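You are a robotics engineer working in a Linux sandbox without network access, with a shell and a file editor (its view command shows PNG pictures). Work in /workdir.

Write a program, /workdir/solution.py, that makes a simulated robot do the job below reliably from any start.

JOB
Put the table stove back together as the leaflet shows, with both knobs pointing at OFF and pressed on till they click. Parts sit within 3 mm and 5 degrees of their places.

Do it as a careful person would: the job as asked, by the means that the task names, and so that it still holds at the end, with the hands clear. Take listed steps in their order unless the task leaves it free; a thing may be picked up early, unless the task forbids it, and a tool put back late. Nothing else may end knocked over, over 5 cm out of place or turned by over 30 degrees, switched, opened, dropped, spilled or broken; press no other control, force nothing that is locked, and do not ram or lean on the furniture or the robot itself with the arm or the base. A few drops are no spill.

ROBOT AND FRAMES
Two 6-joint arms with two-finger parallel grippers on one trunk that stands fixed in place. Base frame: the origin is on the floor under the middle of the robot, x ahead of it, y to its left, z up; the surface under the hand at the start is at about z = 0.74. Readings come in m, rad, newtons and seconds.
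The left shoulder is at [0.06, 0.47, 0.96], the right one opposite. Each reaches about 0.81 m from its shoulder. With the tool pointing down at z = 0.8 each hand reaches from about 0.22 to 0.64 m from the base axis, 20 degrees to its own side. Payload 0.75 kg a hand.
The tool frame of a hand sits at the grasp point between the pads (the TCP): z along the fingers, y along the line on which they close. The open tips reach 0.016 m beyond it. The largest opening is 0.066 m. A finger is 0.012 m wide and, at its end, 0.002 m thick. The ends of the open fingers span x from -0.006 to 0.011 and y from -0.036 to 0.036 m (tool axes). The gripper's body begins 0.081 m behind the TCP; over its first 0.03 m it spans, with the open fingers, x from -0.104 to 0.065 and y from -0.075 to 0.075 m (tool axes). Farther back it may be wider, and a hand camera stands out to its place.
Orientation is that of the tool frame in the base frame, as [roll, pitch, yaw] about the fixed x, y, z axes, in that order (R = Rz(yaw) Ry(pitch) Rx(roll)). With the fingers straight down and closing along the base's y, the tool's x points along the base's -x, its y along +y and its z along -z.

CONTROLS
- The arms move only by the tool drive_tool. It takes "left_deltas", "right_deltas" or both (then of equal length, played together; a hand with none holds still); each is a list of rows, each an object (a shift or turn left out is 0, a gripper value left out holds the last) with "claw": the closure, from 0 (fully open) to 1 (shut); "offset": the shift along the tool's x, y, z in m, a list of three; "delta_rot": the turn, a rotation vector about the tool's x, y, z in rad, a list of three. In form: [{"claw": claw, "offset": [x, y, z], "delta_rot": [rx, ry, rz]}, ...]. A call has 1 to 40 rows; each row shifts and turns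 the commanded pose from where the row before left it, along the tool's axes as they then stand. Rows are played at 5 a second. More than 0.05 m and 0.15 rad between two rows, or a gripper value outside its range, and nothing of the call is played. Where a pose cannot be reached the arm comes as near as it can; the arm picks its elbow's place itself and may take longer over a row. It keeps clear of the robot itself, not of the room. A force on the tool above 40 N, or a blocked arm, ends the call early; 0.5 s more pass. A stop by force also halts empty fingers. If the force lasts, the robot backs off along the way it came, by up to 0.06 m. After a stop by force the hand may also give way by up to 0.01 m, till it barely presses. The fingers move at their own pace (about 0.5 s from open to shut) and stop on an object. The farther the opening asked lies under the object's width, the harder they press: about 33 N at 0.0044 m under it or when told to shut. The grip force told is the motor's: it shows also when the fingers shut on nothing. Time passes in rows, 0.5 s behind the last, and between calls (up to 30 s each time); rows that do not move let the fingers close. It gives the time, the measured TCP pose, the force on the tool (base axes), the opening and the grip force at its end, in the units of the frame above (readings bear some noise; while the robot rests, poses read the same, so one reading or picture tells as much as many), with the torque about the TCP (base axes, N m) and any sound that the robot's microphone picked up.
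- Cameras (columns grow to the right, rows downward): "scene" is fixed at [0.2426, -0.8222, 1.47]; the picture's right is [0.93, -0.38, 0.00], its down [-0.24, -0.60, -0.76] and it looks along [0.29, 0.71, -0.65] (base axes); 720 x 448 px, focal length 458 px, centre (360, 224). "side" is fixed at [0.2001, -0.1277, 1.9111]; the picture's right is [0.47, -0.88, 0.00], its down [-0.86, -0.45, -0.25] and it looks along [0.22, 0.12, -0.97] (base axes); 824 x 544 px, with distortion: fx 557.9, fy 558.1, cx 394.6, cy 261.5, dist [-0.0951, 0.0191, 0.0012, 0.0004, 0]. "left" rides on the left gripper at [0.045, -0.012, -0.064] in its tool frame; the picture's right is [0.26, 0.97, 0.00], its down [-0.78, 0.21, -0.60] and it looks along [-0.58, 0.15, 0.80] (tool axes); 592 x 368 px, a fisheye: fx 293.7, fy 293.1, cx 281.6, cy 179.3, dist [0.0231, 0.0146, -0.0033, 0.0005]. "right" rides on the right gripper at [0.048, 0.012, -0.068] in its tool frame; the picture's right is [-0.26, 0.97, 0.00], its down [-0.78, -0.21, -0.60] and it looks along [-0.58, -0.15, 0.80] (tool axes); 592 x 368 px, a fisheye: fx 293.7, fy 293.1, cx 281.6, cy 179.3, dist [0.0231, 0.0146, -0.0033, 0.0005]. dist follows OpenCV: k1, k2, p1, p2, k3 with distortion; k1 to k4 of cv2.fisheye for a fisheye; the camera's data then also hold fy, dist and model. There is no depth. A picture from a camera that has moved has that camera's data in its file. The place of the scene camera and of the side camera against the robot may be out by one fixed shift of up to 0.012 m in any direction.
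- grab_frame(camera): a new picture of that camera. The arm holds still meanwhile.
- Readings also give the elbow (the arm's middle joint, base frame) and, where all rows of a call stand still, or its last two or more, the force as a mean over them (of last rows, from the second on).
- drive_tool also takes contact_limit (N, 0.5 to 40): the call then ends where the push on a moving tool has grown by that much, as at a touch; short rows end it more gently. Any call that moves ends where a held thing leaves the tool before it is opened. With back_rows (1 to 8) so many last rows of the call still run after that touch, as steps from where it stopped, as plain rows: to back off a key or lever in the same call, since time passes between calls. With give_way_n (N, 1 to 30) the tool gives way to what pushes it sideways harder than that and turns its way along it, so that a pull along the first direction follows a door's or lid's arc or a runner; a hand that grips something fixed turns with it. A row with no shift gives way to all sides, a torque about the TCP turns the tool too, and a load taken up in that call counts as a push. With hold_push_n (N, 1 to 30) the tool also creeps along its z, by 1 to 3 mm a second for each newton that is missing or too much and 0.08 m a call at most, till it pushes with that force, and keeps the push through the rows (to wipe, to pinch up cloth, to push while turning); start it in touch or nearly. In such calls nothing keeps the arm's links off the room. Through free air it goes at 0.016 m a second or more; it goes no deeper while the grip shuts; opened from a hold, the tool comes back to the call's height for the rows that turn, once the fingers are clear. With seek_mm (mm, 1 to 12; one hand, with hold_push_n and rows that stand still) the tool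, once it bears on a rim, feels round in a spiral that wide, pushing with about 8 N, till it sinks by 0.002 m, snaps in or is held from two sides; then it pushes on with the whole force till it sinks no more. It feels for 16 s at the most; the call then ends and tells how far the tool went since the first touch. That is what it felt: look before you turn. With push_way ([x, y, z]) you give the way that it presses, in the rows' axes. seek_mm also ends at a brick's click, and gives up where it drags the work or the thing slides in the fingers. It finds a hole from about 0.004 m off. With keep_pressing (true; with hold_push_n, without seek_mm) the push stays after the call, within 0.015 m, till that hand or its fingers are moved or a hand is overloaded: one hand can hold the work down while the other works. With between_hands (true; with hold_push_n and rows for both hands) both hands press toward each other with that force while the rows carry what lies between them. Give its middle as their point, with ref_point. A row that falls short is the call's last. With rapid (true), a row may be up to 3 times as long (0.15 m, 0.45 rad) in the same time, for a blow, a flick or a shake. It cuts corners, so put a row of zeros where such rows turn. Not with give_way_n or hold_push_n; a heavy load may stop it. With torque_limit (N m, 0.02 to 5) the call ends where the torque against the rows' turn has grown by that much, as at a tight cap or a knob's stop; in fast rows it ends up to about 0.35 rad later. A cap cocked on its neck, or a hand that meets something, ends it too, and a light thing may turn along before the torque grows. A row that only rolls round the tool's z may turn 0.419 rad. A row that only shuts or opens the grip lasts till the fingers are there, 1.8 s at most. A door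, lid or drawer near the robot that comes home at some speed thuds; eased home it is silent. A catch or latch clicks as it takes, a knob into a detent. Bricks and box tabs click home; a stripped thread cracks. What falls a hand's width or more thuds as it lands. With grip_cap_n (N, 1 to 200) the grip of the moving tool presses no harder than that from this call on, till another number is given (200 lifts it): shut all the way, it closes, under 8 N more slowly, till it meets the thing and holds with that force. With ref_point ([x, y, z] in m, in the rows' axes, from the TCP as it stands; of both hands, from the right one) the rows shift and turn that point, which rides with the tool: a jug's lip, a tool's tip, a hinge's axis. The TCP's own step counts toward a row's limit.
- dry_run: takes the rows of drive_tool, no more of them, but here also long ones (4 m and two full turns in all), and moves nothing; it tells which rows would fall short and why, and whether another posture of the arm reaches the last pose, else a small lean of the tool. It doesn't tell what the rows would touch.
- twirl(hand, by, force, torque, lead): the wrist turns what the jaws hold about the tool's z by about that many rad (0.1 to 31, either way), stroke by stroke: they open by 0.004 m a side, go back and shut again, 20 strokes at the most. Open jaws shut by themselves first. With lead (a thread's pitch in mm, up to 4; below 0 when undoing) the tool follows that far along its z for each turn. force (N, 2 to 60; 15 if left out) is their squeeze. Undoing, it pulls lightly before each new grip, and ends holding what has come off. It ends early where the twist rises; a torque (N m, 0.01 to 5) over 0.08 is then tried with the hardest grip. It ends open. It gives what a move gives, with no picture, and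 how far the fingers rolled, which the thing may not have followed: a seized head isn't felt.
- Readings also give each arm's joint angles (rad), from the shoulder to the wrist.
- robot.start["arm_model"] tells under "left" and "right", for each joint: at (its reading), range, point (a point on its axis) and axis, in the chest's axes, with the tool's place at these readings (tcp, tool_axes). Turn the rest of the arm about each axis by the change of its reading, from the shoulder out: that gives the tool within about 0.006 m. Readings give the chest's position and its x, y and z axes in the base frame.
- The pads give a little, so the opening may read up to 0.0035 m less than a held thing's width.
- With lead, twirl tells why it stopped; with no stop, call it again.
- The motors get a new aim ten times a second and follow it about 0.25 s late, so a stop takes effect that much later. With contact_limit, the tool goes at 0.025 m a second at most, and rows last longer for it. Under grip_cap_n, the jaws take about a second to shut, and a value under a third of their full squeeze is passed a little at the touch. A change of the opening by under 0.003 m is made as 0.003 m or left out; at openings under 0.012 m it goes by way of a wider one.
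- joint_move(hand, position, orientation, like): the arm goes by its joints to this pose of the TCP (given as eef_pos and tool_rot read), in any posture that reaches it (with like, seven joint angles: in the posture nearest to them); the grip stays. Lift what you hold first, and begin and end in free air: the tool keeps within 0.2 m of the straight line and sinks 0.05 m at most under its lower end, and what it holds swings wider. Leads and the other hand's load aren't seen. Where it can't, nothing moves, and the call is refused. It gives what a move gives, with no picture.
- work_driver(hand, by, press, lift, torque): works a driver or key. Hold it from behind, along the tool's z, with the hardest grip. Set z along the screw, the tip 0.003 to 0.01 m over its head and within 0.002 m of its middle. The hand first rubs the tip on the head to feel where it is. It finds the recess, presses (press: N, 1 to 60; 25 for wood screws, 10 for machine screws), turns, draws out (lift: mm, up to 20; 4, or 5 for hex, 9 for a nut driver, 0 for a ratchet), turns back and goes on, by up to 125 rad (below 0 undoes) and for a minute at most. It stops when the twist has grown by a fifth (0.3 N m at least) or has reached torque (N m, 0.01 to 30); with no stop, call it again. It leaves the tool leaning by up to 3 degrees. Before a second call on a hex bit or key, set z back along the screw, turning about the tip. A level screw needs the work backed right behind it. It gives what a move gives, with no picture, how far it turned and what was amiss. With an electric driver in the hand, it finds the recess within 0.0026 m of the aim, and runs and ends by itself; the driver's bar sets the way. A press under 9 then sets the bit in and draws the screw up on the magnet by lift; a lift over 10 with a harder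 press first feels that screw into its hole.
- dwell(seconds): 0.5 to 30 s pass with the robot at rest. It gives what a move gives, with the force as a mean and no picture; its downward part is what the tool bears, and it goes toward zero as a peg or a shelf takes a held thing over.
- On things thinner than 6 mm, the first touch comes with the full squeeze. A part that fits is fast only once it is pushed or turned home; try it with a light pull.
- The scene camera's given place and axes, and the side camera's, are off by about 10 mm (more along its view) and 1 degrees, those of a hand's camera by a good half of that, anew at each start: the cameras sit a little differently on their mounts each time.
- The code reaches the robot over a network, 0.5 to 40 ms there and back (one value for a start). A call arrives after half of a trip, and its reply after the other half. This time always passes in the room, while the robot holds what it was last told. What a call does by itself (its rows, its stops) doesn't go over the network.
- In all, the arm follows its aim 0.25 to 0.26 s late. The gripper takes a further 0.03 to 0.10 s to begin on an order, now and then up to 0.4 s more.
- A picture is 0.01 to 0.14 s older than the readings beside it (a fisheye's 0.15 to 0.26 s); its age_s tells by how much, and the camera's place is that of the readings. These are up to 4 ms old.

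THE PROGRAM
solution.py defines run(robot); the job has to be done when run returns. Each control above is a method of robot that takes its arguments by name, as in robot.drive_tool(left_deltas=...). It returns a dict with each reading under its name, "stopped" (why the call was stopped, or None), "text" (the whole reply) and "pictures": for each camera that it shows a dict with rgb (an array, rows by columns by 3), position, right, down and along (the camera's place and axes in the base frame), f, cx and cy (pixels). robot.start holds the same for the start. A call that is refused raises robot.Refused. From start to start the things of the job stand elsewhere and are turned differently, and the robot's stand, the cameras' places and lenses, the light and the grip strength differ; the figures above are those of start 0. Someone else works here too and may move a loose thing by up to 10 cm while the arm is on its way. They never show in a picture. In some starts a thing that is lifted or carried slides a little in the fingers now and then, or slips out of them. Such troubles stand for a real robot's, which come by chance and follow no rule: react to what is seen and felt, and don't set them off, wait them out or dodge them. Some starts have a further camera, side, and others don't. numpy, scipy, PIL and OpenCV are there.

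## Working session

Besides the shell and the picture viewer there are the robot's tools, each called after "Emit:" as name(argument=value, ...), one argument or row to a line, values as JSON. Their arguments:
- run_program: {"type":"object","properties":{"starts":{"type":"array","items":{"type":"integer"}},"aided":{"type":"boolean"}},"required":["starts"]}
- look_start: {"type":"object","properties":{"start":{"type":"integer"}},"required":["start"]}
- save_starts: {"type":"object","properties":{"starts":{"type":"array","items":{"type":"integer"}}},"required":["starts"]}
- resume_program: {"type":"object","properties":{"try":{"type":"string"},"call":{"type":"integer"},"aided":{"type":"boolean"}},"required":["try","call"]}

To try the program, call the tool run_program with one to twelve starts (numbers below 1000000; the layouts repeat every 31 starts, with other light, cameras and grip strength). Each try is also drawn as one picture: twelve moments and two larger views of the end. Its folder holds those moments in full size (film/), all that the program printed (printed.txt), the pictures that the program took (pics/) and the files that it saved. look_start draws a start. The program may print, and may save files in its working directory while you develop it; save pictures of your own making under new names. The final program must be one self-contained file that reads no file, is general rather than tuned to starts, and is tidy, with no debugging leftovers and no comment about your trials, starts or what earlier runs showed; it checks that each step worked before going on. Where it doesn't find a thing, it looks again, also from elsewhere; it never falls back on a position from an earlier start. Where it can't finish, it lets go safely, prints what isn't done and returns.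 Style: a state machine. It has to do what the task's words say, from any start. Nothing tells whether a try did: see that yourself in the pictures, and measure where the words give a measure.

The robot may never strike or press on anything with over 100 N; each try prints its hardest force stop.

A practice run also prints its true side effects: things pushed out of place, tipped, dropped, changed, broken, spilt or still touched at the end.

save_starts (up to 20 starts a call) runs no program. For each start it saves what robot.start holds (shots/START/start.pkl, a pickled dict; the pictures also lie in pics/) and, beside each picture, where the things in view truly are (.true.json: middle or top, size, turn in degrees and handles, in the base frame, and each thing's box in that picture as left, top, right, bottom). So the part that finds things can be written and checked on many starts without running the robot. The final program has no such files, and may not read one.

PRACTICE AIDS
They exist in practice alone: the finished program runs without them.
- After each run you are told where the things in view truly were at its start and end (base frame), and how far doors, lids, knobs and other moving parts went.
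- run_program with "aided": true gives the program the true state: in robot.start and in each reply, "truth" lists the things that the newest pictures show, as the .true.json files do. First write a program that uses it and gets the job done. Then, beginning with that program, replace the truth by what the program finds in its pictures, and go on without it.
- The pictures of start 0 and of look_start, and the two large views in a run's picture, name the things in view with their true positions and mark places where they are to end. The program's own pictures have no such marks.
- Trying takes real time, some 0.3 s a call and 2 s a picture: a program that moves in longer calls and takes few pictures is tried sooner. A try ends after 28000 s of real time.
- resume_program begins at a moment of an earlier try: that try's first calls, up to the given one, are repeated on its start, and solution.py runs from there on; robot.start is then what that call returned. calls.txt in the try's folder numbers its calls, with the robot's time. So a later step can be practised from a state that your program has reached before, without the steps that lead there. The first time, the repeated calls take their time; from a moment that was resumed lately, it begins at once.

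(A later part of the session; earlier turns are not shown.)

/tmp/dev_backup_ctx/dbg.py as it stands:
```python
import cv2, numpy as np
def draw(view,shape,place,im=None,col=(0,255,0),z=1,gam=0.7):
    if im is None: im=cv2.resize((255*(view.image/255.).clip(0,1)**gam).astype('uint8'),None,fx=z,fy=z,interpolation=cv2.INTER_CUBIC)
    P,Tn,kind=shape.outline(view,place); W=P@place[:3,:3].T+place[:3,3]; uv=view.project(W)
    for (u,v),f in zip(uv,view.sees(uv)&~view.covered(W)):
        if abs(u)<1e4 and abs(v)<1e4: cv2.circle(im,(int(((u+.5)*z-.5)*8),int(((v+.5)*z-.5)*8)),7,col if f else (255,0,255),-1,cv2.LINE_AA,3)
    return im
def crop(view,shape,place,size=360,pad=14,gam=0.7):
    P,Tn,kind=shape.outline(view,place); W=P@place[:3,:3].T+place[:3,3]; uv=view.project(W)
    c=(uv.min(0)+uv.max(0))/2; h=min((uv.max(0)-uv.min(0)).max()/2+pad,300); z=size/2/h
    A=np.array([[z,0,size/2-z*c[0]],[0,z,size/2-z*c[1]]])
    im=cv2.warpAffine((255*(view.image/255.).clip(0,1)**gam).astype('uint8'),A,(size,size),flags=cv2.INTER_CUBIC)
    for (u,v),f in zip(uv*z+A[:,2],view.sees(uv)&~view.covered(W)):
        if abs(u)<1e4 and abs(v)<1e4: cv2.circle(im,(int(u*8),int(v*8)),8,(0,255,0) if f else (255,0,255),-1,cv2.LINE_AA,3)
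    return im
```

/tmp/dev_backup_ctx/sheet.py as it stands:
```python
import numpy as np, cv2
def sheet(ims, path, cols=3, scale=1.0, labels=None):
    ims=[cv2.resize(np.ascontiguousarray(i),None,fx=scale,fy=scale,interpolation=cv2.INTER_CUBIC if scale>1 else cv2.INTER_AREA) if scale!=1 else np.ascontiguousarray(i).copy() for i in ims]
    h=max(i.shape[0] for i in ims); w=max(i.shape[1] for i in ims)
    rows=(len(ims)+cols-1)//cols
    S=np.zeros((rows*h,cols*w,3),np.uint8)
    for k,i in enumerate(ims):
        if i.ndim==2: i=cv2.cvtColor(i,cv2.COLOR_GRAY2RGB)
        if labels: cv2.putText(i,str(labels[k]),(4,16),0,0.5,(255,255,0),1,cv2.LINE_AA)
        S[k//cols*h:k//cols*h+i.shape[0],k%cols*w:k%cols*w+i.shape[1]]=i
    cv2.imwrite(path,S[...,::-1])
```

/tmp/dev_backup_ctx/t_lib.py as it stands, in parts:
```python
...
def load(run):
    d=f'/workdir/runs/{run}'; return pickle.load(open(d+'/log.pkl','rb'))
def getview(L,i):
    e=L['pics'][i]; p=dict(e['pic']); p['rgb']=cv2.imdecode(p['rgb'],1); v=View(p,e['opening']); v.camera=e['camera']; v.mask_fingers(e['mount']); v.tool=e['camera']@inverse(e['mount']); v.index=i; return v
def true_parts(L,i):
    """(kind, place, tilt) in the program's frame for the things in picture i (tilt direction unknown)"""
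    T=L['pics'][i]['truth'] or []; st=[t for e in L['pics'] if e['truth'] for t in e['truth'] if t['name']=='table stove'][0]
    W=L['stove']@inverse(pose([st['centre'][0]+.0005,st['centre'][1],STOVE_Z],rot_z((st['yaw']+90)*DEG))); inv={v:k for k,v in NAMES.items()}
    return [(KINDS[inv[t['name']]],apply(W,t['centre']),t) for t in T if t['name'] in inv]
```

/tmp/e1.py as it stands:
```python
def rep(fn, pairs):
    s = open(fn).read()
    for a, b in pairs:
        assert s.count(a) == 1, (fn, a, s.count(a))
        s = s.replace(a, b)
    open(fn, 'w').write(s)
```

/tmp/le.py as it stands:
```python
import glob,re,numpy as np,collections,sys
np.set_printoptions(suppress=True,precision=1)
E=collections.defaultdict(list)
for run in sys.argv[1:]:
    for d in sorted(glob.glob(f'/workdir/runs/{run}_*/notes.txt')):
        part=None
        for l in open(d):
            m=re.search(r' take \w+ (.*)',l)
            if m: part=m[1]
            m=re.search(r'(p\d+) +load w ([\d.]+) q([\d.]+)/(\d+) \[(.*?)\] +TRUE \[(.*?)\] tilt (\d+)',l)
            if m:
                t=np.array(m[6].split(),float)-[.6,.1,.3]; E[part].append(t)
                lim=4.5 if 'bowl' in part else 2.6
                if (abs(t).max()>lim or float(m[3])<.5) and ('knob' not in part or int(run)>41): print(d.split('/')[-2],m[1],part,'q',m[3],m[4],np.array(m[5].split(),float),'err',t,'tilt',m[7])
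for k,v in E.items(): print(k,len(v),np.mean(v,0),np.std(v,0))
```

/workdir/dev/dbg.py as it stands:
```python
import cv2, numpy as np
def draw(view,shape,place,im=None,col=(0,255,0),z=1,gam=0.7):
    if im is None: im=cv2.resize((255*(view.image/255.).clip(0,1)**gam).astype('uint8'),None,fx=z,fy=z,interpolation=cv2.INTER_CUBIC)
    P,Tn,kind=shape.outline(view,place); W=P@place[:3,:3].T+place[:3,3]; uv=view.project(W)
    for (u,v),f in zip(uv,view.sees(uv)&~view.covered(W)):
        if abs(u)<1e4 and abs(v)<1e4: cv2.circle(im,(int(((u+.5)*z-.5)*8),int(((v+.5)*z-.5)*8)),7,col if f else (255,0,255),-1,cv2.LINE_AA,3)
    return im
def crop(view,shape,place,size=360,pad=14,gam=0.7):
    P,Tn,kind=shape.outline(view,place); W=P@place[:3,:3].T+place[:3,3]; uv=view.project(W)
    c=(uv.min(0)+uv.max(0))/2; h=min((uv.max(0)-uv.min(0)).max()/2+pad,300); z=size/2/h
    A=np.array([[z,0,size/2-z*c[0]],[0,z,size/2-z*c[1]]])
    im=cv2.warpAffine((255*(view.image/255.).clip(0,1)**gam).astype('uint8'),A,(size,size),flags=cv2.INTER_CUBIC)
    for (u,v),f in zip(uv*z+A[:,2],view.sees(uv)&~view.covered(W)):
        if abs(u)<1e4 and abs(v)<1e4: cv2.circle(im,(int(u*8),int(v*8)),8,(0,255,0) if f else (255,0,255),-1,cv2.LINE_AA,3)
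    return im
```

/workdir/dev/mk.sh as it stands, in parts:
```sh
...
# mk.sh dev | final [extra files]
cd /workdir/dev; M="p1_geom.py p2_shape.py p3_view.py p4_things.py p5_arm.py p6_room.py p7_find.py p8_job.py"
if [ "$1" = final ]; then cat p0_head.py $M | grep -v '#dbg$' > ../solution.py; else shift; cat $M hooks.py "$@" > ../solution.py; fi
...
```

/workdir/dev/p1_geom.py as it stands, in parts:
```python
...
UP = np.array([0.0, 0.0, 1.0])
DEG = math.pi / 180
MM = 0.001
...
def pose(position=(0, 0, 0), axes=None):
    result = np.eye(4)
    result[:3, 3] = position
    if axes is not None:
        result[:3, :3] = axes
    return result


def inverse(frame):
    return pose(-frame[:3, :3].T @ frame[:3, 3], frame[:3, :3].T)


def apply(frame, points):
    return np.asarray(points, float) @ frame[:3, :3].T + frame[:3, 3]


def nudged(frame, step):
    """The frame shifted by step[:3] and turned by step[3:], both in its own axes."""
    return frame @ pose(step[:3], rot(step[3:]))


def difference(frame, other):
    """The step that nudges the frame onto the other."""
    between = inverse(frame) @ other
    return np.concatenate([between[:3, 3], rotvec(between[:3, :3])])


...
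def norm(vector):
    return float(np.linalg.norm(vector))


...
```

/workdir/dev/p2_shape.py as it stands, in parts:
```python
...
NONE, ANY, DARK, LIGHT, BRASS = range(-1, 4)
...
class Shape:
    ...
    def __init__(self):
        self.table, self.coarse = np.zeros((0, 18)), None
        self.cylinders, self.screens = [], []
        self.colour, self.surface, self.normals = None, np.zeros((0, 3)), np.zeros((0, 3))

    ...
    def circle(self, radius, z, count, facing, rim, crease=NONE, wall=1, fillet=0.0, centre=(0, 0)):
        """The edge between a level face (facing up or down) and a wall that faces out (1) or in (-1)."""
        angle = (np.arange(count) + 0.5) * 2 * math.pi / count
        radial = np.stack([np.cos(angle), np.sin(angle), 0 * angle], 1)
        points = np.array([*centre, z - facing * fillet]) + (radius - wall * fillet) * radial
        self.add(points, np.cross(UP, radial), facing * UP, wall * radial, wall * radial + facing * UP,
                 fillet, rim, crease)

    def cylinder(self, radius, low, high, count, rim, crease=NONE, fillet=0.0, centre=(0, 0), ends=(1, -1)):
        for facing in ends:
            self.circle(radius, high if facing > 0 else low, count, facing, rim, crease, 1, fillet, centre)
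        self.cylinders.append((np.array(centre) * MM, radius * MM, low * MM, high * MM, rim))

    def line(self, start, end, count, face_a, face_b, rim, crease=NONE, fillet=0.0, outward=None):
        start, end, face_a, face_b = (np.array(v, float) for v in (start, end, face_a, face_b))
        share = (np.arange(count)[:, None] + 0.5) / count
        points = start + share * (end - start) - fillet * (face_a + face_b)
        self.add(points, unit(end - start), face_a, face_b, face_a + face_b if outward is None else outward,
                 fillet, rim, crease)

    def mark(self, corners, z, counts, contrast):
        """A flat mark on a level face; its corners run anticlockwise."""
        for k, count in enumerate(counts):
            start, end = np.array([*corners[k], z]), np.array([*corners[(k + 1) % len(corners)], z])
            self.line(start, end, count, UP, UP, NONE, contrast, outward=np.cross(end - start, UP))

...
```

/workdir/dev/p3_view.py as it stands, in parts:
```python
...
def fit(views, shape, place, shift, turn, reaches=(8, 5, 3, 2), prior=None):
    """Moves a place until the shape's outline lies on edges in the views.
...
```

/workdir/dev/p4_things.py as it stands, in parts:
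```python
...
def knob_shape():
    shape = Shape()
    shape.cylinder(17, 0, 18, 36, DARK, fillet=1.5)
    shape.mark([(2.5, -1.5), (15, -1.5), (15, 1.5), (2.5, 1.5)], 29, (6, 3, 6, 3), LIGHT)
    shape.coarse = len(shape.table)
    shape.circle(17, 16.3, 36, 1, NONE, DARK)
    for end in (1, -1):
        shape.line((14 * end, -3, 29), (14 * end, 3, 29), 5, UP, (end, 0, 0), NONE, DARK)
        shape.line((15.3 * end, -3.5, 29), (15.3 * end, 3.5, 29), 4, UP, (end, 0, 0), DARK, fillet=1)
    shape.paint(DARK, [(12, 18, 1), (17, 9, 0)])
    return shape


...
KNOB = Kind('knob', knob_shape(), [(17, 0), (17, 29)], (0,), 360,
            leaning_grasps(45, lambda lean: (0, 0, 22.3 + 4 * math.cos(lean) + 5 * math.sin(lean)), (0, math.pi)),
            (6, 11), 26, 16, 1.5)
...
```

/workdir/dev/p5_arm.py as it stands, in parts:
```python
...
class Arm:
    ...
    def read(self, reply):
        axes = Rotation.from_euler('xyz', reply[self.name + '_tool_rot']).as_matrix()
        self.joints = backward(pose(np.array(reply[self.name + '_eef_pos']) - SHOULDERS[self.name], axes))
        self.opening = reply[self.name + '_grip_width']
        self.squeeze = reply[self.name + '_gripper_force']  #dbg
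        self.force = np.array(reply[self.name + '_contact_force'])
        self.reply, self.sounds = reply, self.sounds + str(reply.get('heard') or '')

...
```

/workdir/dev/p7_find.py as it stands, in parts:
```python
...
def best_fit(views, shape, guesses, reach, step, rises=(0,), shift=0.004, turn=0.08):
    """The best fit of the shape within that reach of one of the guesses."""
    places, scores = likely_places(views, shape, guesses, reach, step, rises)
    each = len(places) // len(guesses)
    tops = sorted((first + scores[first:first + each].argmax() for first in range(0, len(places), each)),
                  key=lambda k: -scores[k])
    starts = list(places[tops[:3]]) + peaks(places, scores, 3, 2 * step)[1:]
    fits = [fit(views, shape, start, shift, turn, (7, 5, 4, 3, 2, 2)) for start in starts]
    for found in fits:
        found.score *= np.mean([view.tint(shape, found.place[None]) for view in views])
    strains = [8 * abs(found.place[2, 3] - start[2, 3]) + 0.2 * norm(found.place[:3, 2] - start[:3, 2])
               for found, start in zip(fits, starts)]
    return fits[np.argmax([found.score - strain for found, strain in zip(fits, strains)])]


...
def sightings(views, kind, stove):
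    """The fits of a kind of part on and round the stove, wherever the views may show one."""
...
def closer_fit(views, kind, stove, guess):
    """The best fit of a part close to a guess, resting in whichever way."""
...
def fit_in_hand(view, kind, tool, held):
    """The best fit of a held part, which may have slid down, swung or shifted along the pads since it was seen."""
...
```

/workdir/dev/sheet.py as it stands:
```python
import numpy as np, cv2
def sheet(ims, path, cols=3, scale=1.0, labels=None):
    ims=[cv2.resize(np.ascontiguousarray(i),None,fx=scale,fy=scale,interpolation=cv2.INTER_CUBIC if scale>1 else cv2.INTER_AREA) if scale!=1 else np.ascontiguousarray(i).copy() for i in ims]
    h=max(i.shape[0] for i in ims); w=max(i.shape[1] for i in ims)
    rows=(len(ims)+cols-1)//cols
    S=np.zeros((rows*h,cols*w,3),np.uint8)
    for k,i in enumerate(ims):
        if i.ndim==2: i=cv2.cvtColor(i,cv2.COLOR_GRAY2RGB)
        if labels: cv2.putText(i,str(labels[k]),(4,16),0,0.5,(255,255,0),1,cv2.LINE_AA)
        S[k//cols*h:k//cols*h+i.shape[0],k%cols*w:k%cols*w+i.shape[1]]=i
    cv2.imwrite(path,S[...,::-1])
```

```bash
cd /workdir/dev; cat p5_arm.py p6_room.py; cat t_k12.py; cat t_k9.py
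```

```text
# ---------------------------------------------------------------------------
# The arms
# ---------------------------------------------------------------------------

SHOULDERS = {'left': np.array([0.06, 0.47, 0.96]), 'right': np.array([0.06, -0.47, 0.96])}
UPPER_ARM, FOREARM, HAND = np.array([0.06, 0.0, 0.3]), 0.3, 0.1997
FULL_OPENING = 0.066
JOINT_LOW = np.array([-2.9, -1.7, 0.3, -2.9, 0.12, -2.9])
JOINT_HIGH = np.array([2.9, 1.21, 2.7, 2.9, 2.1, 2.9])
# Friction: the idle way of a joint's command when it reverses, and the least jump that the joint makes.
JOINT_PLAY = np.array([9, 21, 9, 1, 0, 6]) * 0.001
JOINT_JUMP = np.array([2.5, 4, 6, 7, 7, 9]) * 0.001
# Joint zeros, shift and tilt of the arm's foot, shift and turn of the hand: how far each may be out.
ERROR_SIZES = np.array([0.025, 0.02, 0.02, 0.05, 0.04, 0.05] + [0.006] * 3 + [0.007] * 2 + [0.001] * 3 + [0.003] * 3)


def forward(joints):
    """The tool's pose, from the shoulder."""
    upper = rot_z(joints[0]) @ rot_y(joints[1])
    lower = upper @ rot_y(joints[2])
    axes = lower @ rot_z(joints[3]) @ rot_y(joints[4]) @ rot_z(joints[5])
    return pose(upper @ UPPER_ARM + FOREARM * lower[:, 2] + HAND * axes[:, 2], axes)


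def backward(frames):
    """The joint angles for tool poses, from the shoulder. Out of reach, the elbow is straight."""
    axes = frames[..., :3, :3]
    x, y, z = np.moveaxis(frames[..., :3, 3] - HAND * axes[..., 2], -1, 0)
    upper, crook = norm(UPPER_ARM), math.atan2(UPPER_ARM[0], UPPER_ARM[2])
    bend = np.arccos(np.clip((x * x + y * y + z * z - upper ** 2 - FOREARM ** 2) / (2 * upper * FOREARM), -1, 1))
    rise = np.arctan2(np.hypot(x, y), z) - np.arctan2(FOREARM * np.sin(bend), upper + FOREARM * np.cos(bend))
    turn, pitch = np.arctan2(y, x), rise + bend
    along = np.stack([np.cos(turn) * np.sin(pitch), np.sin(turn) * np.sin(pitch), np.cos(pitch)], -1)
    across = np.stack([-np.sin(turn), np.cos(turn), 0 * turn], -1)
    wrist = np.stack([np.cross(across, along), across, along], -2) @ axes
    return np.stack([turn, rise - crook, bend + crook, np.arctan2(wrist[..., 1, 2], wrist[..., 0, 2]),
                     np.arccos(np.clip(wrist[..., 2, 2], -1, 1)), np.arctan2(wrist[..., 2, 1], -wrist[..., 2, 0])], -1)


class Arm:
    """One arm. Its readings are corrected by the fitted errors, and its commands lead by the joints' friction."""

    def __init__(self, robot, name):
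        self.robot, self.name, self.sounds = robot, name, ''
        self.set_errors(np.zeros(len(ERROR_SIZES)))
        self.read(robot.start)
        self.command = self.joints.copy()
        self.ways = np.zeros(6)
        self.home = pose([0.3, SHOULDERS[name][1], 1.03], tool_axes(0))
        camera = View(robot.start['pictures'][name], self.opening).camera
        self.told_mount = self.mount = inverse(forward(self.joints)) @ shifted(camera, -SHOULDERS[name])

    def set_errors(self, errors):
        self.errors = errors
        self.foot = pose(SHOULDERS[self.name] + errors[6:9], rot([*errors[9:11], 0]))
        self.hand = nudged(np.eye(4), errors[11:])

    def tool_at(self, joints):
        return self.foot @ forward(joints + self.errors[:6]) @ self.hand

    def joints_for(self, tools):
        return backward(inverse(self.foot) @ tools @ inverse(self.hand)) - self.errors[:6]

    def freedom(self, tools):
        """How far the joints stay from their limits, from a straight elbow and from a straight wrist."""
        joints = self.joints_for(tools)
        return np.minimum(joints - JOINT_LOW - np.maximum(-self.errors[:6], 0), JOINT_HIGH - joints).min(-1)

    def wrist(self, tool):
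        """The wrist's place, from the shoulder."""
        return apply(tool, [0, 0, -HAND]) - self.foot[:3, 3]

    def drawn_in(self, tool, reach):
        """The tool pose, shifted level till the wrist is within that reach of the shoulder."""
        x, y, z = self.wrist(tool)
        share = math.sqrt(max(reach ** 2 - z ** 2, 0)) / math.hypot(x, y)
        return shifted(tool, min(share - 1, 0) * np.array([x, y, 0]))

    @property
    def tool(self):
        return self.tool_at(self.joints)

    def read(self, reply):
        axes = Rotation.from_euler('xyz', reply[self.name + '_tool_rot']).as_matrix()
        self.joints = backward(pose(np.array(reply[self.name + '_eef_pos']) - SHOULDERS[self.name], axes))
        self.opening = reply[self.name + '_grip_width']
        self.squeeze = reply[self.name + '_gripper_force']  #dbg
        self.force = np.array(reply[self.name + '_contact_force'])
        self.reply, self.sounds = reply, self.sounds + str(reply.get('heard') or '')

    def drive(self, rows, **options):
        self.read(self.robot.drive_tool(**{self.name + '_deltas': rows}, **options))
        if self.reply['stopped']:
            self.command, self.ways = self.joints.copy(), np.zeros(6)
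        return not self.reply['stopped']

    def follow(self, path):
        """Passes through the joint angles of the path, one a row. Tells whether the arm went unhindered."""
        expected, rows = self.joints.copy(), []
        for joints in path:
            moves = abs(joints - expected) > 0.6 * JOINT_JUMP
            ways = np.where(moves, np.sign(joints - expected), self.ways)
            command = self.command + moves * (joints - expected) + (ways - self.ways) * JOINT_PLAY / 2
            command = np.clip(command, JOINT_LOW - 0.07, JOINT_HIGH + 0.01)
            step = difference(forward(self.command), forward(command))
            pieces = int(max(norm(step[:3]) / 0.049, norm(step[3:]) / 0.149)) + 1
            rows += [{'offset': (rot(-step[3:] * k / pieces) @ step[:3] / pieces).tolist(),
                      'delta_rot': (step[3:] / pieces).tolist()} for k in range(pieces)]
            self.command, self.ways, expected = command, ways, np.where(moves, joints, expected)
        rows.append({'offset': [0, 0, 0]})
        return all(self.drive(rows[first:first + 40]) for first in range(0, len(rows), 40))

    def sweep(self, joints):
        """Goes to the joint angles by the joints, with a soft start and a soft end."""
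        start = self.joints
        tools = [forward(start + share * (joints - start)) for share in np.linspace(0, 1, 9)]
        steps = np.array([difference(a, b) for a, b in zip(tools, tools[1:])])
        count = 2 + int(8 * max(np.linalg.norm(steps[:, :3], axis=1).max() / 0.028,
                                np.linalg.norm(steps[:, 3:], axis=1).max() / 0.09, abs(joints - start).max() / 0.8))
        shares = (1 - np.cos(np.linspace(0, math.pi, count + 1)[1:])) / 2
        return self.follow(start + shares[:, None] * (joints - start))

    def glide(self, target, pace):
        """Goes to the pose in a straight line."""
        start = self.tool
        step = difference(start, target)
        count = 1 + int(max(norm(step[:3]), norm(step[3:]) * 0.2) / pace)
        tools = np.array([blend(start, target, (k + 1) / count) for k in range(count)])
        return self.freedom(tools).min() > -0.07 and self.follow(self.joints_for(tools))

    def miss(self, target, point, joints):
        """How far a point of the tool lies from its target, and how far the tool is turned from it."""
        tool = self.tool_at(joints)
        return np.concatenate([apply(target, point) - apply(tool, point), rotvec(target[:3, :3] @ tool[:3, :3].T)])

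    def settle(self, target, point, slack, tries=10):
        """Corrects the pose in free air, by the joints whose jumps suit best, till it is within the slack."""
        for _ in range(tries):
            miss = self.miss(target, point, self.joints) / slack
            if norm(miss) < 1:
                return True
            beside = np.stack([self.miss(target, point, self.joints + 1e-4 * e) / slack for e in np.eye(6)], 1)
            gains = (miss[:, None] - beside) / 1e-4
            scatter = ((gains * JOINT_JUMP * 0.4) ** 2).sum(0)
            best, choice = miss @ miss, None
            for used in np.array(list(itertools.product((0, 1), repeat=6))[1:], bool):
                turns, active = np.zeros(6), gains[:, used]
                turns[used] = np.linalg.solve(active.T @ active + 100 * np.eye(used.sum()), active.T @ miss)
                turns = np.sign(turns) * np.clip(abs(turns), JOINT_JUMP, 0.05)
                left = norm(miss - gains @ turns) ** 2 + scatter[used].sum()
                if left < best:
                    best, choice = left, turns
            if choice is None or not self.follow(self.joints + np.array([[0.6], [1]]) * choice):
                break
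        return norm(self.miss(target, point, self.joints) / slack) < 2

    def seek(self, force):
        """Presses straight down, feeling round for the hole."""
        down = -self.tool[2, :3]
        self.drive([{'offset': [0, 0, 0]}] * 3, hold_push_n=force, seek_mm=4, push_way=down.tolist())
        self.command, self.ways = self.joints.copy(), np.zeros(6)

    def grip(self, opening):
        return self.drive([{'claw': min(max(1 - opening / FULL_OPENING, 0.0), 1.0)}])

    def look(self):
        """A picture of the hand's camera, taken at rest."""
        self.read(self.robot.dwell(seconds=0.5))
        return self.view_of(self.robot.grab_frame(camera=self.name))

    def view_of(self, reply):
        view = View(reply['pictures'][self.name], self.opening)
        view.joints = backward(shifted(view.camera, -SHOULDERS[self.name]) @ inverse(self.told_mount))
        self.place_camera(view)
        return view

    def place_camera(self, view):
        view.camera = self.tool_at(view.joints) @ self.mount
        view.mask_fingers(self.mount)

    def find_mount(self, views):
        """Fits the camera's place on the hand to the fingers in the views."""
        for view in views:
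            view.camera, view.clear = np.eye(4), view.field
        told = inverse(self.told_mount)
        places = grid(told, span(0.012, 0.0015), span(0.012, 0.0015), span(0.02, 0.002))
        scores = sum(view.scan(Fingers.outline(view, told), places, 2) for view in views[:3])
        starts = peaks(places, scores, 4, 0.003)
        fits = [fit(views, Fingers, place, 0.006, 0.007, (6, 4, 3, 2, 2), told) for place in starts]
        best = max(fits, key=lambda found: found.met, default=Fit(told))
        self.mount = inverse(best.place)
        for view in views:
            self.place_camera(view)
        return best.quality > 0.6


# ---------------------------------------------------------------------------
# The room: what stands where, and ways for the hands that keep clear of it
# ---------------------------------------------------------------------------

BODY_POINTS = np.array([(x, y, z) for z in (-81, -111) for x in np.linspace(-104, 65, 8)
                        for y in np.linspace(-75, 75, 7) if z == -81 or abs(y) == 75 or x in (-104, 65)]
                       + [(x, y, z) for x, z in ((38, -72), (58, -57)) for y in (-25, 0, 25)]
                       + [(45 * math.cos(k), 45 * math.sin(k), z) for z in (-155, -200) for k in range(6)]) * MM
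GAZE_START, GAZE = np.array([0.0475, 0, -0.0675]), unit(np.array([-0.5, 0, 0.87]))
BACK = pose([0, 0, -0.022])
SHUT_TIPS = np.concatenate([finger_corners(0, side, np.arange(16, 0, -0.25) * MM).reshape(-1, 3) for side in (1, -1)])
# Ways through the air: the least height, and the wrist's reach halfway (None: by way of the hand's home)
WAYS = [*itertools.product((0, 0.86, 0.89, 0.92, 0.96, 1.0), (0.7, 0.53, 0.45)),
        (0.92, None), (1.0, None), (1.05, None)]
# Free spots on the left half of the stove: to stand a lying part up, and to turn an upturned one over
STANDS, TURNING_STANDS = [(-0.1, 0.19), (-0.1, 0.125)], [(-0.072, 0.17), (-0.072, 0.125)]


def finger_points(opening):
    depths = np.array([16, 10, 3, -5, -14, -24, -36, -50, -64]) * MM
    return np.concatenate([finger_corners(opening, side, depths).reshape(-1, 3) for side in (1, -1)])


def hand_points(opening):
    return np.vstack([BODY_POINTS, finger_points(opening)])


def carried(tools, points):
    """The points as each of the tool poses carries them."""
    return points @ tools[..., :3, :3].swapaxes(-1, -2) + tools[..., None, :3, 3]


def distance_to(frame, points, low, high, radius=None):
    """How far the points are from a box, or from a cylinder between two heights; below 0 inside it."""
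    local = apply(inverse(frame), points)
    if radius is None:
        beyond = np.maximum(np.array(low) - local, local - np.array(high))
    else:
        beyond = np.stack([np.hypot(local[..., 0], local[..., 1]) - radius,
                           np.maximum(low - local[..., 2], local[..., 2] - high)], -1)
    return np.linalg.norm(np.maximum(beyond, 0), axis=-1) + np.minimum(beyond.max(-1), 0)


def shortage(value, wanted, least):
    """A cost: 0 from the wanted value on, 1 at the least that will do, and very high below that."""
    share = np.maximum(wanted - value, 0) / (wanted - least)
    return share ** 2 + 100 * np.maximum(share - 1, 0)


def pokes(arm, point):
    """Tool poses that bring the lowest corner of the shut fingers to the point."""
    x, y, _ = point - SHOULDERS[arm.name]
    tools = np.array([pose(axes=tool_axes(math.atan2(y, x) + heading, lean))
                      for heading in span(45 * DEG, 15 * DEG) for lean in np.arange(0, 56, 5) * DEG])
    tips = carried(tools, SHUT_TIPS)
    tools[:, :3, 3] = point - tips[range(len(tools)), tips[..., 2].argmin(1)]
    return tools


def driven_to(tools, seat, way):
    """How far along the way, from its seat, the shut fingers inside a bowl make it stand at least."""
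    points = carried(tools, SHUT_TIPS) - seat[:3, 3]
    radii = np.interp(points[..., 2], *BOWL_WALL.T, right=1)
    return (points @ way - np.sqrt(np.maximum(radii ** 2 - (points @ np.cross(UP, way)) ** 2, 0))).max(-1)


class Plan:
    """The arm for a part, its tool in the part's frame, and that frame where it is taken and where it goes."""

    def __init__(self, cost, arm, kind, grasp, start, goal, final):
        self.cost, self.arm = cost, arm
        self.take, self.hold, self.give = kind.takes[grasp], kind.holds[grasp], kind.gives[grasp]
        self.start, self.goal, self.final = start, goal, final
        self.mouth = STOVE_Z + kind.mouth if final else goal[2, 3]


class Room:
    def __init__(self):
        self.stove, self.stove_known = pose([0.58, 0, STOVE_Z]), False
        self.parts = parts_in_order()

    def move_stove(self, stove):
        """The stove stands elsewhere now, and the parts in their seats with it."""
        for part in self.parts:
            if part.seated:
                part.place = stove @ inverse(self.stove) @ part.place
        self.stove = stove

    def gaps(self, points, ignored=None):
        """How far sets of points stay from the stove, its leaflet, the robot's deck and the parts."""
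        half = apply(inverse(self.stove), points)
        half[..., 1] = abs(half[..., 1])
        quarter = abs(half - np.array([*WELLS['left'], 0]) * MM)
        gaps = [distance_to(self.stove, points, (-0.131, -0.236, -0.1), (0.131, 0.236, 0)),
                distance_to(self.stove, points, (0.16, -0.23, -0.1), (0.5, 0.23, 0.2)),
                distance_to(pose(np.array([*LUG, 0]) * MM), quarter, 0, 0.007, 0.008),
                distance_to(pose(np.array([*SPINDLES['left'], 0]) * MM), half, 0, 0.016, 0.004),
                distance_to(pose(), points, (-1, -1, 0), (0.18, 1, 0.835))]
        gaps += [distance_to(part.place, points, 0, part.kind.height, part.kind.radius)
                 for part in self.parts if part.place is not None and part is not ignored]
        return np.min([gap.min(-1) for gap in gaps], 0)

    def clearance(self, points, ignored=None):
        """The same with the boards, and with what may lie on the table beyond them."""
        beyond = abs(apply(inverse(self.stove), points)[..., 1]) - 0.52
        floor = BOARD_Z + np.clip(beyond, 0, 0.045)
        return np.minimum(self.gaps(points, ignored), (points[..., 2] - floor).min(-1))

    def gaze(self, arm, aim, heading, lean, distance):
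        """A safe pose near the wished one from which the hand's camera looks at the aim."""
        turns, leans = span(60 * DEG, 15 * DEG), np.arange(-10, 61, 5) * DEG
        wishes = np.array(list(itertools.product(turns, leans, (0, 0.03, 0.07))))
        tools = np.array([pose(aim, tool_axes(heading + turn, tilt)) @ pose(-GAZE_START - (distance + farther) * GAZE)
                          for turn, tilt, farther in wishes])
        costs = (abs(wishes - [0, lean, 0]) @ [1, 2, 5] + 3 * shortage(arm.freedom(tools), 0.25, 0.03)
                 + 3 * shortage(self.clearance(carried(tools, hand_points(FULL_OPENING))), 0.045, 0.025))
        return tools[costs.argmin()] if costs.min() < 8 else None

    def route(self, arm, target, load):
        """The joint angles to pass on the first of the ways to the target that keeps hand and load clear."""
        points = np.vstack([hand_points(arm.opening), load])
        ends = np.array([arm.tool, target])
        at_ends = self.clearance(carried(ends, points))
        best, most = None, 0.002
        for height, reach in WAYS:
            first, last = (arm.drawn_in(shifted(end, max(height - end[2, 3], 0) * UP), max(norm(arm.wrist(end)), 0.595))
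                           for end in ends)
            halfway = arm.tool_at(arm.joints_for(np.array([first, last])).mean(0))
            if reach is None:
                middle = [arm.home]
            else:
                middle = [arm.drawn_in(halfway, reach)] if norm(arm.wrist(halfway)) > reach else []
            stops = np.clip(arm.joints_for(np.array([first, *middle, last, target])), JOINT_LOW, JOINT_HIGH)
            tools = np.array([arm.tool_at(a + share * (b - a)) for a, b in zip([arm.joints, *stops], stops)
                              for share in np.linspace(0, 1, 2 + int(abs(b - a).max() / 0.04))])
            from_ends = np.linalg.norm(tools[:, None, :3, 3] - ends[:, :3, 3], axis=2)
            unavoidable = (at_ends - 0.003 + 0.25 * from_ends).min(1)
            rooms = self.clearance(carried(tools, points))
            room = rooms[rooms < unavoidable].min(initial=0.02)
            if room >= 0.02:
                return stops
            if room > most:
                best, most = stops, room + 0.002
        return best

    def hand_cost(self, arm, tools, part):
        """How awkward the tool poses are for the arm, and how near its body comes to things."""
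        joints = arm.joints_for(tools)
        return (shortage(arm.freedom(tools), 0.4, 0.0) + shortage(arm.freedom(tools @ BACK), 0.3, 0.0)
                + 0.1 * abs(joints[..., 3]) + 0.04 * abs(joints[..., 5])
                + shortage(self.clearance(carried(tools, BODY_POINTS), part), 0.03, 0.002))

    def take_cost(self, arm, part, starts):
        """The cost of each grasp on the part, for each of the frames by which it may be taken."""
        kind = part.kind
        tools = starts @ kind.takes[:, None]
        fingers = carried(tools, finger_points(kind.opening))
        floor = apply(part.place, kind.hull)[:, 2].min()
        return (self.hand_cost(arm, tools, part) + shortage(self.gaps(fingers, part), 0.012, -0.002)
                + shortage(fingers[..., 2].min(-1) - floor, 0.002, -0.001) + 2 * starts[:, 2, 1] ** 2)

    def push(self, arm, part, offset):
        """The way in which to push a bowl that is so far off its seat, and the tool's pose at the end of the push."""
        seat, pushes = part.seat(self.stove), []
        for turn in span(45 * DEG, 15 * DEG):
            way = rot_z(turn) @ unit(-offset)
            tools = pokes(arm, seat[:3, 3] + 0.055 * way + 0.014 * UP)
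            tools[:, :3, 3] -= driven_to(tools, seat, way)[:, None] * way
            costs = (self.hand_cost(arm, tools, part) + shortage(arm.freedom(pose(-0.012 * way) @ tools), 0.1, 0.0)
                     + 4 * turn ** 2 + 700 * abs(driven_to(pose(0.001 * UP) @ tools, seat, way)))
            pushes.append((costs.min(), way, tools[costs.argmin()]))
        cost, way, tool = min(pushes, key=lambda push: push[0])
        note(f'  push cost {cost:.1f} lean {tilt_of(-tool)/DEG:.0f} way', way[:2] * 10)  #dbg
        return (way, tool) if cost < 8 else None

    def goals(self, part):
        """The frames in which the part may be set down, with their costs: its seat, or a free spot on the stove."""
        seats = part.seat(self.stove) @ (TURNS_BETWEEN_LUGS if part.kind is BOWL else part.kind.turns)
        goals = [(seats, 0, True)]
        if part.kind in BURNERS.values():
            goals += [(seats @ pose(rise * UP), 100 * rise, True) for rise in (0.009, 0.017)]
        if part.kind in CAPS.values():
            goals += [(seats @ pose(tilt * part.kind.radius * UP, rot_y(-tilt)), 15 * tilt, True)
                      for tilt in (5 * DEG, 10 * DEG)]
        if tilt_of(part.start()) > 120 * DEG:
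            goals = self.stands(part, TURNING_STANDS, [math.pi], 4)
            for tilt in part.kind.righted:
                goals += self.stands(part, TURNING_STANDS, [tilt, -tilt], tilt)
        elif tilt_of(part.start()) > 35 * DEG:
            goals += self.stands(part, STANDS, [0], 0.5)
        return goals

    def stands(self, part, spots, tilts, cost):
        """The free spots on the part's side of the stove as goals, at which it is tilted in one of these ways."""
        kind, goals = part.kind, []
        for x, y in spots:
            stand = self.stove @ pose([x, y if part.side == 'left' else -y, 0])
            if self.gaps(apply(stand, kind.hull) + 0.03 * UP, part) > 0.02:
                frames = [stand @ ALL_TURNS @ kind.resting(np.zeros(3), rot_y(tilt)) for tilt in tilts]
                goals.append((np.concatenate(frames), cost + 3 * (0.19 - y), False))
        return goals

    def plan(self, arms, part, near=None):
        """The best way to take the part and set it down: unlike those that failed, and with a tool pose like near."""
        kind, plans = part.kind, []
        starts = part.start() @ kind.turns

        def unlike(tool):
            return np.linalg.norm((starts @ kind.takes[:, None] - tool)[..., :3, :3], axis=(2, 3))

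        liking = (sum(np.maximum(1 - unlike(tool), 0) for _, tool in part.failures[-3:])
                  + (0 if near is None else 0.3 * unlike(near)))
        for arm in arms:
            takes = self.take_cost(arm, part, starts) + (0 if arm.name == part.side else 0.3)
            for goals, extra, final in self.goals(part) if takes.min() < 5 else ():
                gives = self.hand_cost(arm, goals @ kind.gives[:, None], part)
                costs = takes + (kind.costs * (1 if final else 0.3) + gives.min(1) + extra)[:, None]
                costs = np.where(costs < 8, costs + liking, math.inf)
                k, turn = np.unravel_index(costs.argmin(), costs.shape)
                plans.append(Plan(costs[k, turn], arm, kind, k, starts[turn], goals[gives[k].argmin()], final))
        return min((plan for plan in plans if plan.cost < math.inf), key=lambda plan: plan.cost, default=None)
from t_lib import *
S=pickle.load(open('/tmp/knobs.pkl','rb'))
def V(s): return getview({'pics':{0:s['e']}},0)
def shape3(bar=1,h=18,f0=1.5,zs=16.3,disc=0,z0=0):
    shape = Shape()
    shape.circle(17,z0,36,-1,DARK,fillet=f0)
    shape.cylinder(17, 0, h, 36, DARK, fillet=1.5, ends=(1,))
    shape.mark([(2.5, -1.5), (15, -1.5), (15, 1.5), (2.5, 1.5)], 29, (6, 3, 6, 3), LIGHT)
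    shape.circle(17, zs, 36, 1, NONE, DARK)
    if disc: shape.circle(disc, 20, 30, 1, NONE, DARK)
    for end in (1, -1):
        if bar: shape.line((14 * end, -3, 29), (14 * end, 3, 29), 5, UP, (end, 0, 0), NONE, DARK)
        shape.line((15.3 * end, -3.5, 29), (15.3 * end, 3.5, 29), 4, UP, (end, 0, 0), DARK, fillet=1)
    shape.paint(DARK, [(12, 18, 1), (17, 9, 0)])
    return shape
VAR={'base':(shape3(),.12),'tight':(shape3(),(.02,.02,.12)),'f0.5':(shape3(f0=.5),.12),'f0.5 z.5':(shape3(f0=.5,z0=.5),.12),'f.5 tight':(shape3(f0=.5,z0=.5),(.02,.02,.12)),'f.5 tight nobar':(shape3(f0=.5,z0=.5,bar=0),(.02,.02,.12))}
rng=np.random.default_rng(0); E={}
for s in [s for s in S if s['tilt']<2]:
    v=V(s); tag=s['tag']; g=nudged(s['true'],np.r_[rng.normal(0,1,3)*MM,0,0,rng.normal(0,.03)])
    exp=nudged(s['true'],np.array([rng.normal(0,1.8),rng.normal(0,.3),rng.normal(0,1.3)+(5 if rng.random()<.25 else 0),0,0,0])*MM+[0,0,0,*rng.normal(0,.01,3)])
    for n,(sh,turn) in VAR.items():
        KNOB.shape=sh
        if tag=='pre': f=best_fit([v],sh,[g]+KNOB.postures(ground(s['e']['stove'],apply(g,KNOB.middle))),0.008,0.002,(-0.003,0.003),0.005,turn)
        elif tag=='after': f=best_fit([v],sh,[g],0.006,0.0015,(-0.002,0.002),0.003,np.minimum(turn,0.05))
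        else: f=fit_in_hand(v,KNOB,v.tool,inverse(exp)@v.tool)
        z=pose([0,0,.007 if tag=='load' else .025])
        d=difference(s['true']@z,f.place@z); E.setdefault((tag,n),[]).append(np.r_[d[:3]*1000,norm(d[3:5])/DEG,d[5]/DEG,f.score*100])
for k in sorted(E):
    e=np.array(E[k]); R=e-np.median(e,0); print(f'{k[0]:6s}{k[1]:16s}',np.median(e,0),1.48*np.median(abs(R),0)[:5],np.sort(abs(R),0)[-3][:5],abs(R).max(0)[:5])
from t_k5 import *
shapes={'old':KNOB.shape,'new':shape2(ends=0)}
R={n:[] for n in shapes}
for d in sorted(glob.glob('/workdir/runs/03[12]_*')+glob.glob('/workdir/runs/041_*')):
    L=load(d.split('/')[-1]); n0=[int(l.split()[1][1:]) for l in L['lines'] if ' survey ' in l][0]; n1=[int(l.split()[1][1:]) for l in L['lines'] if ' choose ' in l][0]
    views=[getview(L,i) for i in range(n0+1,n1+1)]; stove=L['pics'][n1]['stove']
    T=[c for i in range(n0+1,n1+1) for k,c,t in true_parts(L,i) if k is KNOB]
    o=d[-12:]
    for n,sh in shapes.items():
        KNOB.shape=sh; F=sightings(views,KNOB,stove); ok={}; bad=[0]
        for f in F:
            c=apply(f.place,KNOB.middle)
            if min(norm(c-t) for t in T)<.008: k=round(c[1]/.03); ok[apply(inverse(stove),c)[1]>np.mean([apply(inverse(stove),t)[1] for t in T])]=f.score
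            else: bad.append(f.score)
        R[n].append((min(ok.values()) if len(ok)==2 else 0,max(bad))); o+=f' {n} {R[n][-1][0]:.2f} false {R[n][-1][1]:.2f}'
    print(o,flush=True)
for n in R: print(n,np.percentile(np.array(R[n])*100,[0,10,50,90,100],axis=0).T)
```

```bash
cd /workdir/dev; cat /tmp/e1.py; cat > /tmp/ed.py <<'EOF'
exec(open('/tmp/e1.py').read())
rep('p4_things.py', [("""    shape.cylinder(17, 0, 18, 36, DARK, fillet=1.5)
    shape.mark([(2.5""", """    shape.circle(17, 0.5, 36, -1, DARK, fillet=0.5)
    shape.cylinder(17, 0, 18, 36, DARK, fillet=1.5, ends=(1,))
    shape.mark([(2.5"""),
("""    shape.coarse = len(shape.table)
""", """    shape.coarse, shape.most_tilt = len(shape.table), 0.02
"""),
("""        shape.line((14 * end, -3, 29), (14 * end, 3, 29), 5, UP, (end, 0, 0), NONE, DARK)
""", "")])
rep('p2_shape.py', [("""    Where coarse is set, only so many of them show from afar.\"\"\"""",
"""    Where coarse is set, only so many of them show from afar. most_tilt bounds the doubt about its tilt at rest.\"\"\""""),
("self.table, self.coarse = np.zeros((0, 18)), None", "self.table, self.coarse, self.most_tilt = np.zeros((0, 18)), None, math.inf")])
rep('p7_find.py', [("""    fits = [fit(views, shape, start, shift, turn, (7, 5, 4, 3, 2, 2)) for start in starts]
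""", """    tilt = min(turn, shape.most_tilt)
    fits = [fit(views, shape, start, shift, (tilt, tilt, turn), (7, 5, 4, 3, 2, 2)) for start in starts]
""")])
EOF
python /tmp/ed.py; ./mk.sh dev; cat t_k10.py; cat t_lib.py; ls /tmp/knobs.pkl /tmp/le.py
```

```text
def rep(fn, pairs):
    s = open(fn).read()
    for a, b in pairs:
        assert s.count(a) == 1, (fn, a, s.count(a))
        s = s.replace(a, b)
    open(fn, 'w').write(s)
from t_k5 import *
for s in A: del s['v']
E=[]
for s in A:
    v=V(s); f=fit_in_hand(v,KNOB,v.tool,inverse(s['exp'])@v.tool); E.append(difference(s['true']@pose([0,0,.007]),f.place@pose([0,0,.007]))*[1000,1000,1000,57,57,57])
E=np.array(E); R=E-np.median(E,0); print('load',np.median(E,0),R.std(0),abs(R).max(0))
for tag in ('pre','after'):
    E=[]
    for s in [s for s in S if s['tag']==tag and s['tilt']<2]:
        v=V(s); g=nudged(s['true'],np.r_[rng.normal(0,1,3)*MM,0,0,rng.normal(0,.03)])
        f=closer_fit([v],KNOB,s['e']['stove'],g) if tag=='pre' else best_fit([v],KNOB.shape,[g],0.006,0.0015,(-0.002,0.002),0.003,0.05)
        d=difference(s['true']@pose([0,0,.025]),f.place@pose([0,0,.025])); E.append(np.r_[d[:3]*1000,norm(d[3:5])/DEG,d[5]/DEG,f.score*100])
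        if abs(E[-1][4])>3.5 or E[-1][3]>4 or abs(d[:3]).max()>.003: print('  ',s['run'],s['i'],E[-1],s['t']['yaw'])
    E=np.array(E); R=E-np.median(E,0); print(tag,np.median(E,0),1.48*np.median(abs(R),0),abs(R).max(0))
import sys,pickle,time,os
for f in ('p1_geom','p2_shape','p3_view','p4_things','p5_arm','p6_room','p7_find'): exec(open(f'/workdir/dev/{f}.py').read())
sys.path.insert(0,'/workdir'); sys.path.insert(0,'/workdir/dev'); os.chdir('/workdir')
from summ2 import truth
from sheet import sheet
from dbg import draw,crop
np.set_printoptions(suppress=True,precision=1,linewidth=170)
NAMES={'drip bowl':'drip bowl','small burner':'small burner','large burner':'large burner','small cap':'small burner cap','large cap':'large burner cap','pan support':'pan support','knob':'stove knob'}
def survey(s):
    d=pickle.load(open(f'runs/011_start{s}/survey.pkl','rb')); views=[]
    for n in ('left','right'):
        a=Arm.__new__(Arm); a.name=n; e,a.mount,a.told_mount=d['arms'][n]; a.set_errors(e)
        for p,o in d['raw'][n][6:]: a.opening=o; views.append(a.view_of({'pictures':{n:p}}))
    return views,d['stove']
class FakeArm(Arm):
    def __init__(s,n,e=None):
        s.name=n; s.set_errors(np.zeros(17) if e is None else e); s.home=pose([0.3,SHOULDERS[n][1],1.03],tool_axes(0)); s.joints=s.joints_for(s.home); s.opening=.066
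def true_place(t,kind,way=None):
    yaw=(t['yaw']+90)*DEG; ax=rot_z(yaw)
    if t['tilt']: ax=rot_z(yaw if way is None else way)@rot_y(t['tilt']*DEG)@(rot_z(yaw-way) if way is not None else np.eye(3))
    return pose(np.array(t['centre'])-ax@kind.middle,ax)
def true_room(s,way=None):
    T=truth(s); r=Room(); st=[t for t in T if t['name']=='table stove'][0]; r.stove=pose([*st['centre'][:2],STOVE_Z],rot_z((st['yaw']+90)*DEG))
    for p in r.parts:
        t=max((t for t in T if t['name']==NAMES[p.kind.name]),key=lambda t:t['centre'][1]*(1 if p.side=='left' else -1)); p.place=true_place(t,p.kind,way)
    return r
def lean_of(T): return math.acos(-T[2,2])/DEG
import glob
KINDS={k.name:k for k in (BOWL,*BURNERS.values(),*CAPS.values(),SUPPORT,KNOB)}
def load(run):
    d=f'/workdir/runs/{run}'; return pickle.load(open(d+'/log.pkl','rb'))
def getview(L,i):
    e=L['pics'][i]; p=dict(e['pic']); p['rgb']=cv2.imdecode(p['rgb'],1); v=View(p,e['opening']); v.camera=e['camera']; v.mask_fingers(e['mount']); v.tool=e['camera']@inverse(e['mount']); v.index=i; return v
def true_parts(L,i):
    """(kind, place, tilt) in the program's frame for the things in picture i (tilt direction unknown)"""
    T=L['pics'][i]['truth'] or []; st=[t for e in L['pics'] if e['truth'] for t in e['truth'] if t['name']=='table stove'][0]
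    W=L['stove']@inverse(pose([st['centre'][0]+.0005,st['centre'][1],STOVE_Z],rot_z((st['yaw']+90)*DEG))); inv={v:k for k,v in NAMES.items()}
    return [(KINDS[inv[t['name']]],apply(W,t['centre']),t) for t in T if t['name'] in inv]
/tmp/knobs.pkl
/tmp/le.py
```

```bash
cd /workdir/dev; export OMP_NUM_THREADS=1; cat > t_k13.py <<'EOF'
from t_lib import *
S=pickle.load(open('/tmp/knobs.pkl','rb'))
def V(s): return getview({'pics':{0:s['e']}},0)
rng=np.random.default_rng(0); E={}
for s in [s for s in S if s['tilt']<2]:
    v=V(s); tag=s['tag']; g=nudged(s['true'],np.r_[rng.normal(0,1,3)*MM,0,0,rng.normal(0,.03)])
    exp=nudged(s['true'],np.array([rng.normal(0,1.8),rng.normal(0,.3),rng.normal(0,1.3)+(5 if rng.random()<.25 else 0),0,0,0])*MM+[0,0,0,*rng.normal(0,.01,3)])
    if tag=='pre': f=closer_fit([v],KNOB,s['e']['stove'],g)
    elif tag=='after': f=best_fit([v],KNOB.shape,[g],0.006,0.0015,(-0.002,0.002),0.003,0.05)
    else: f=fit_in_hand(v,KNOB,v.tool,inverse(exp)@v.tool)
    z=pose([0,0,.007 if tag=='load' else .025])
    d=difference(s['true']@z,f.place@z); E.setdefault(tag,[]).append(np.r_[d[:3]*1000,norm(d[3:5])/DEG,d[5]/DEG,f.score*100,f.quality*100])
for k in sorted(E):
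    e=np.array(E[k]); R=e-np.median(e,0); print(f'{k:6s}',len(e),np.median(e,0),1.48*np.median(abs(R),0)[:5],np.sort(abs(R),0)[-3][:5],abs(R).max(0)[:5],'min',e.min(0)[5:])
EOF
time python t_k13.py
cat > t_k14.py <<'EOF'
from t_lib import *
R=[]
for d in sorted(glob.glob('/workdir/runs/03[12]_*')+glob.glob('/workdir/runs/041_*')):
    L=load(d.split('/')[-1]); n0=[int(l.split()[1][1:]) for l in L['lines'] if ' survey ' in l][0]; n1=[int(l.split()[1][1:]) for l in L['lines'] if ' choose ' in l][0]
    views=[getview(L,i) for i in range(n0+1,n1+1)]; stove=L['pics'][n1]['stove']
    T=[c for i in range(n0+1,n1+1) for k,c,t in true_parts(L,i) if k is KNOB]
    F=sightings(views,KNOB,stove); ok={}; bad=[0]
    for f in F:
        c=apply(f.place,KNOB.middle)
        if min(norm(c-t) for t in T)<.008: ok[apply(inverse(stove),c)[1]>np.mean([apply(inverse(stove),t)[1] for t in T])]=f.score
        else: bad.append(f.score)
    R.append((min(ok.values()) if len(ok)==2 else 0,max(bad))); print(d[-12:],f'{R[-1][0]:.2f} false {R[-1][1]:.2f}',flush=True)
print(np.percentile(np.array(R)*100,[0,10,50,90,100],axis=0).T)
EOF
time python t_k14.py
```

```text
after  107 [-0.4 -0.1 -0.5  0.5 -0.3 67.7 81.2] [0.5 0.4 0.5 0.1 0.6] [1.6 1.5 1.3 0.5 1.3] [1.8 1.7 1.5 0.5 2. ] min [52.  60.9]
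load   228 [-0.5 -0.2 -0.3  0.6 -0.  70.2 85.9] [0.6 0.5 0.6 0.3 0.5] [1.8 1.6 2.  1.1 1.2] [2.3 1.9 2.6 1.2 1.4] min [50.  63.2]
pre    138 [-0.4 -0.1 -0.3  0.6 -0.5 67.3 80.2] [0.5 0.5 0.5 0.1 0.8] [1.6 1.6 1.4 0.4 1.8] [ 3.   1.7  1.5  0.5 22.6] min [56.4 66.3]
/031_start10 0.76 false 0.30
/031_start15 0.63 false 0.33
/031_start18 0.75 false 0.32
s/031_start2 0.73 false 0.30
/031_start20 0.76 false 0.43
/031_start23 0.75 false 0.39
/031_start25 0.67 false 0.00
/031_start26 0.74 false 0.29
/031_start28 0.75 false 0.00
/032_start31 0.75 false 0.00
/032_start32 0.70 false 0.23
/032_start34 0.67 false 0.42
/032_start35 0.62 false 0.00
/032_start36 0.72 false 0.34
/032_start37 0.66 false 0.48
/032_start38 0.78 false 0.36
/032_start39 0.71 false 0.33
/032_start40 0.62 false 0.33
/032_start42 0.79 false 0.35
/032_start43 0.75 false 0.40
/032_start44 0.69 false 0.28
/041_start10 0.76 false 0.27
/041_start12 0.76 false 0.38
/041_start13 0.76 false 0.28
/041_start14 0.71 false 0.26
/041_start15 0.72 false 0.22
/041_start16 0.69 false 0.37
/041_start17 0.65 false 0.31
/041_start18 0.73 false 0.36
[[61.5 64.9 73.2 76.3 78.9]
 [ 0.   0.  31.6 40.7 48.1]]
real	0m41.769s
user	0m40.330s
sys	0m0.441s

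real	2m37.633s
user	2m35.035s
sys	0m0.590s
```

```bash
cd /workdir/dev; export OMP_NUM_THREADS=1; cat dbg.py; cat > t_k15.py <<'EOF'
from t_lib import *
S=pickle.load(open('/tmp/knobs.pkl','rb'))
def V(s): return getview({'pics':{0:s['e']}},0)
rng=np.random.default_rng(0); ims=[]
for rep in range(3):
  for s in [s for s in S if s['tilt']<2 and s['tag']=='pre']:
    v=V(s); g=nudged(s['true'],np.r_[rng.normal(0,1,3)*MM,0,0,rng.normal(0,.03)])
    f=closer_fit([v],KNOB,s['e']['stove'],g)
    z=pose([0,0,.025])
    d=difference(s['true']@z,f.place@z)
    if abs(d[5])>3*DEG or abs(d[:3]).max()>.0027: print(s['run'],s['i'],d[:3]*1000,d[3:]/DEG,f.score,s['t']['yaw'])
EOF
time python t_k15.py
```

```text
import cv2, numpy as np
def draw(view,shape,place,im=None,col=(0,255,0),z=1,gam=0.7):
    if im is None: im=cv2.resize((255*(view.image/255.).clip(0,1)**gam).astype('uint8'),None,fx=z,fy=z,interpolation=cv2.INTER_CUBIC)
    P,Tn,kind=shape.outline(view,place); W=P@place[:3,:3].T+place[:3,3]; uv=view.project(W)
    for (u,v),f in zip(uv,view.sees(uv)&~view.covered(W)):
        if abs(u)<1e4 and abs(v)<1e4: cv2.circle(im,(int(((u+.5)*z-.5)*8),int(((v+.5)*z-.5)*8)),7,col if f else (255,0,255),-1,cv2.LINE_AA,3)
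    return im
def crop(view,shape,place,size=360,pad=14,gam=0.7):
    P,Tn,kind=shape.outline(view,place); W=P@place[:3,:3].T+place[:3,3]; uv=view.project(W)
    c=(uv.min(0)+uv.max(0))/2; h=min((uv.max(0)-uv.min(0)).max()/2+pad,300); z=size/2/h
    A=np.array([[z,0,size/2-z*c[0]],[0,z,size/2-z*c[1]]])
    im=cv2.warpAffine((255*(view.image/255.).clip(0,1)**gam).astype('uint8'),A,(size,size),flags=cv2.INTER_CUBIC)
    for (u,v),f in zip(uv*z+A[:,2],view.sees(uv)&~view.covered(W)):
        if abs(u)<1e4 and abs(v)<1e4: cv2.circle(im,(int(u*8),int(v*8)),8,(0,255,0) if f else (255,0,255),-1,cv2.LINE_AA,3)
    return im
041_start13 71 [ 1.2  0.4 -1.6] [-0.6 -0.2 36.9] 0.6956521739130435 -52.0
041_start13 71 [ 0.7  0.4 -0.9] [-0.7 -0.  66.9] 0.6811594202898551 -52.0
041_start13 71 [ 1.2  0.4 -1.6] [-0.6 -0.2 36.9] 0.6956521739130435 -52.0
real	0m48.877s
user	0m48.515s
sys	0m0.169s
```

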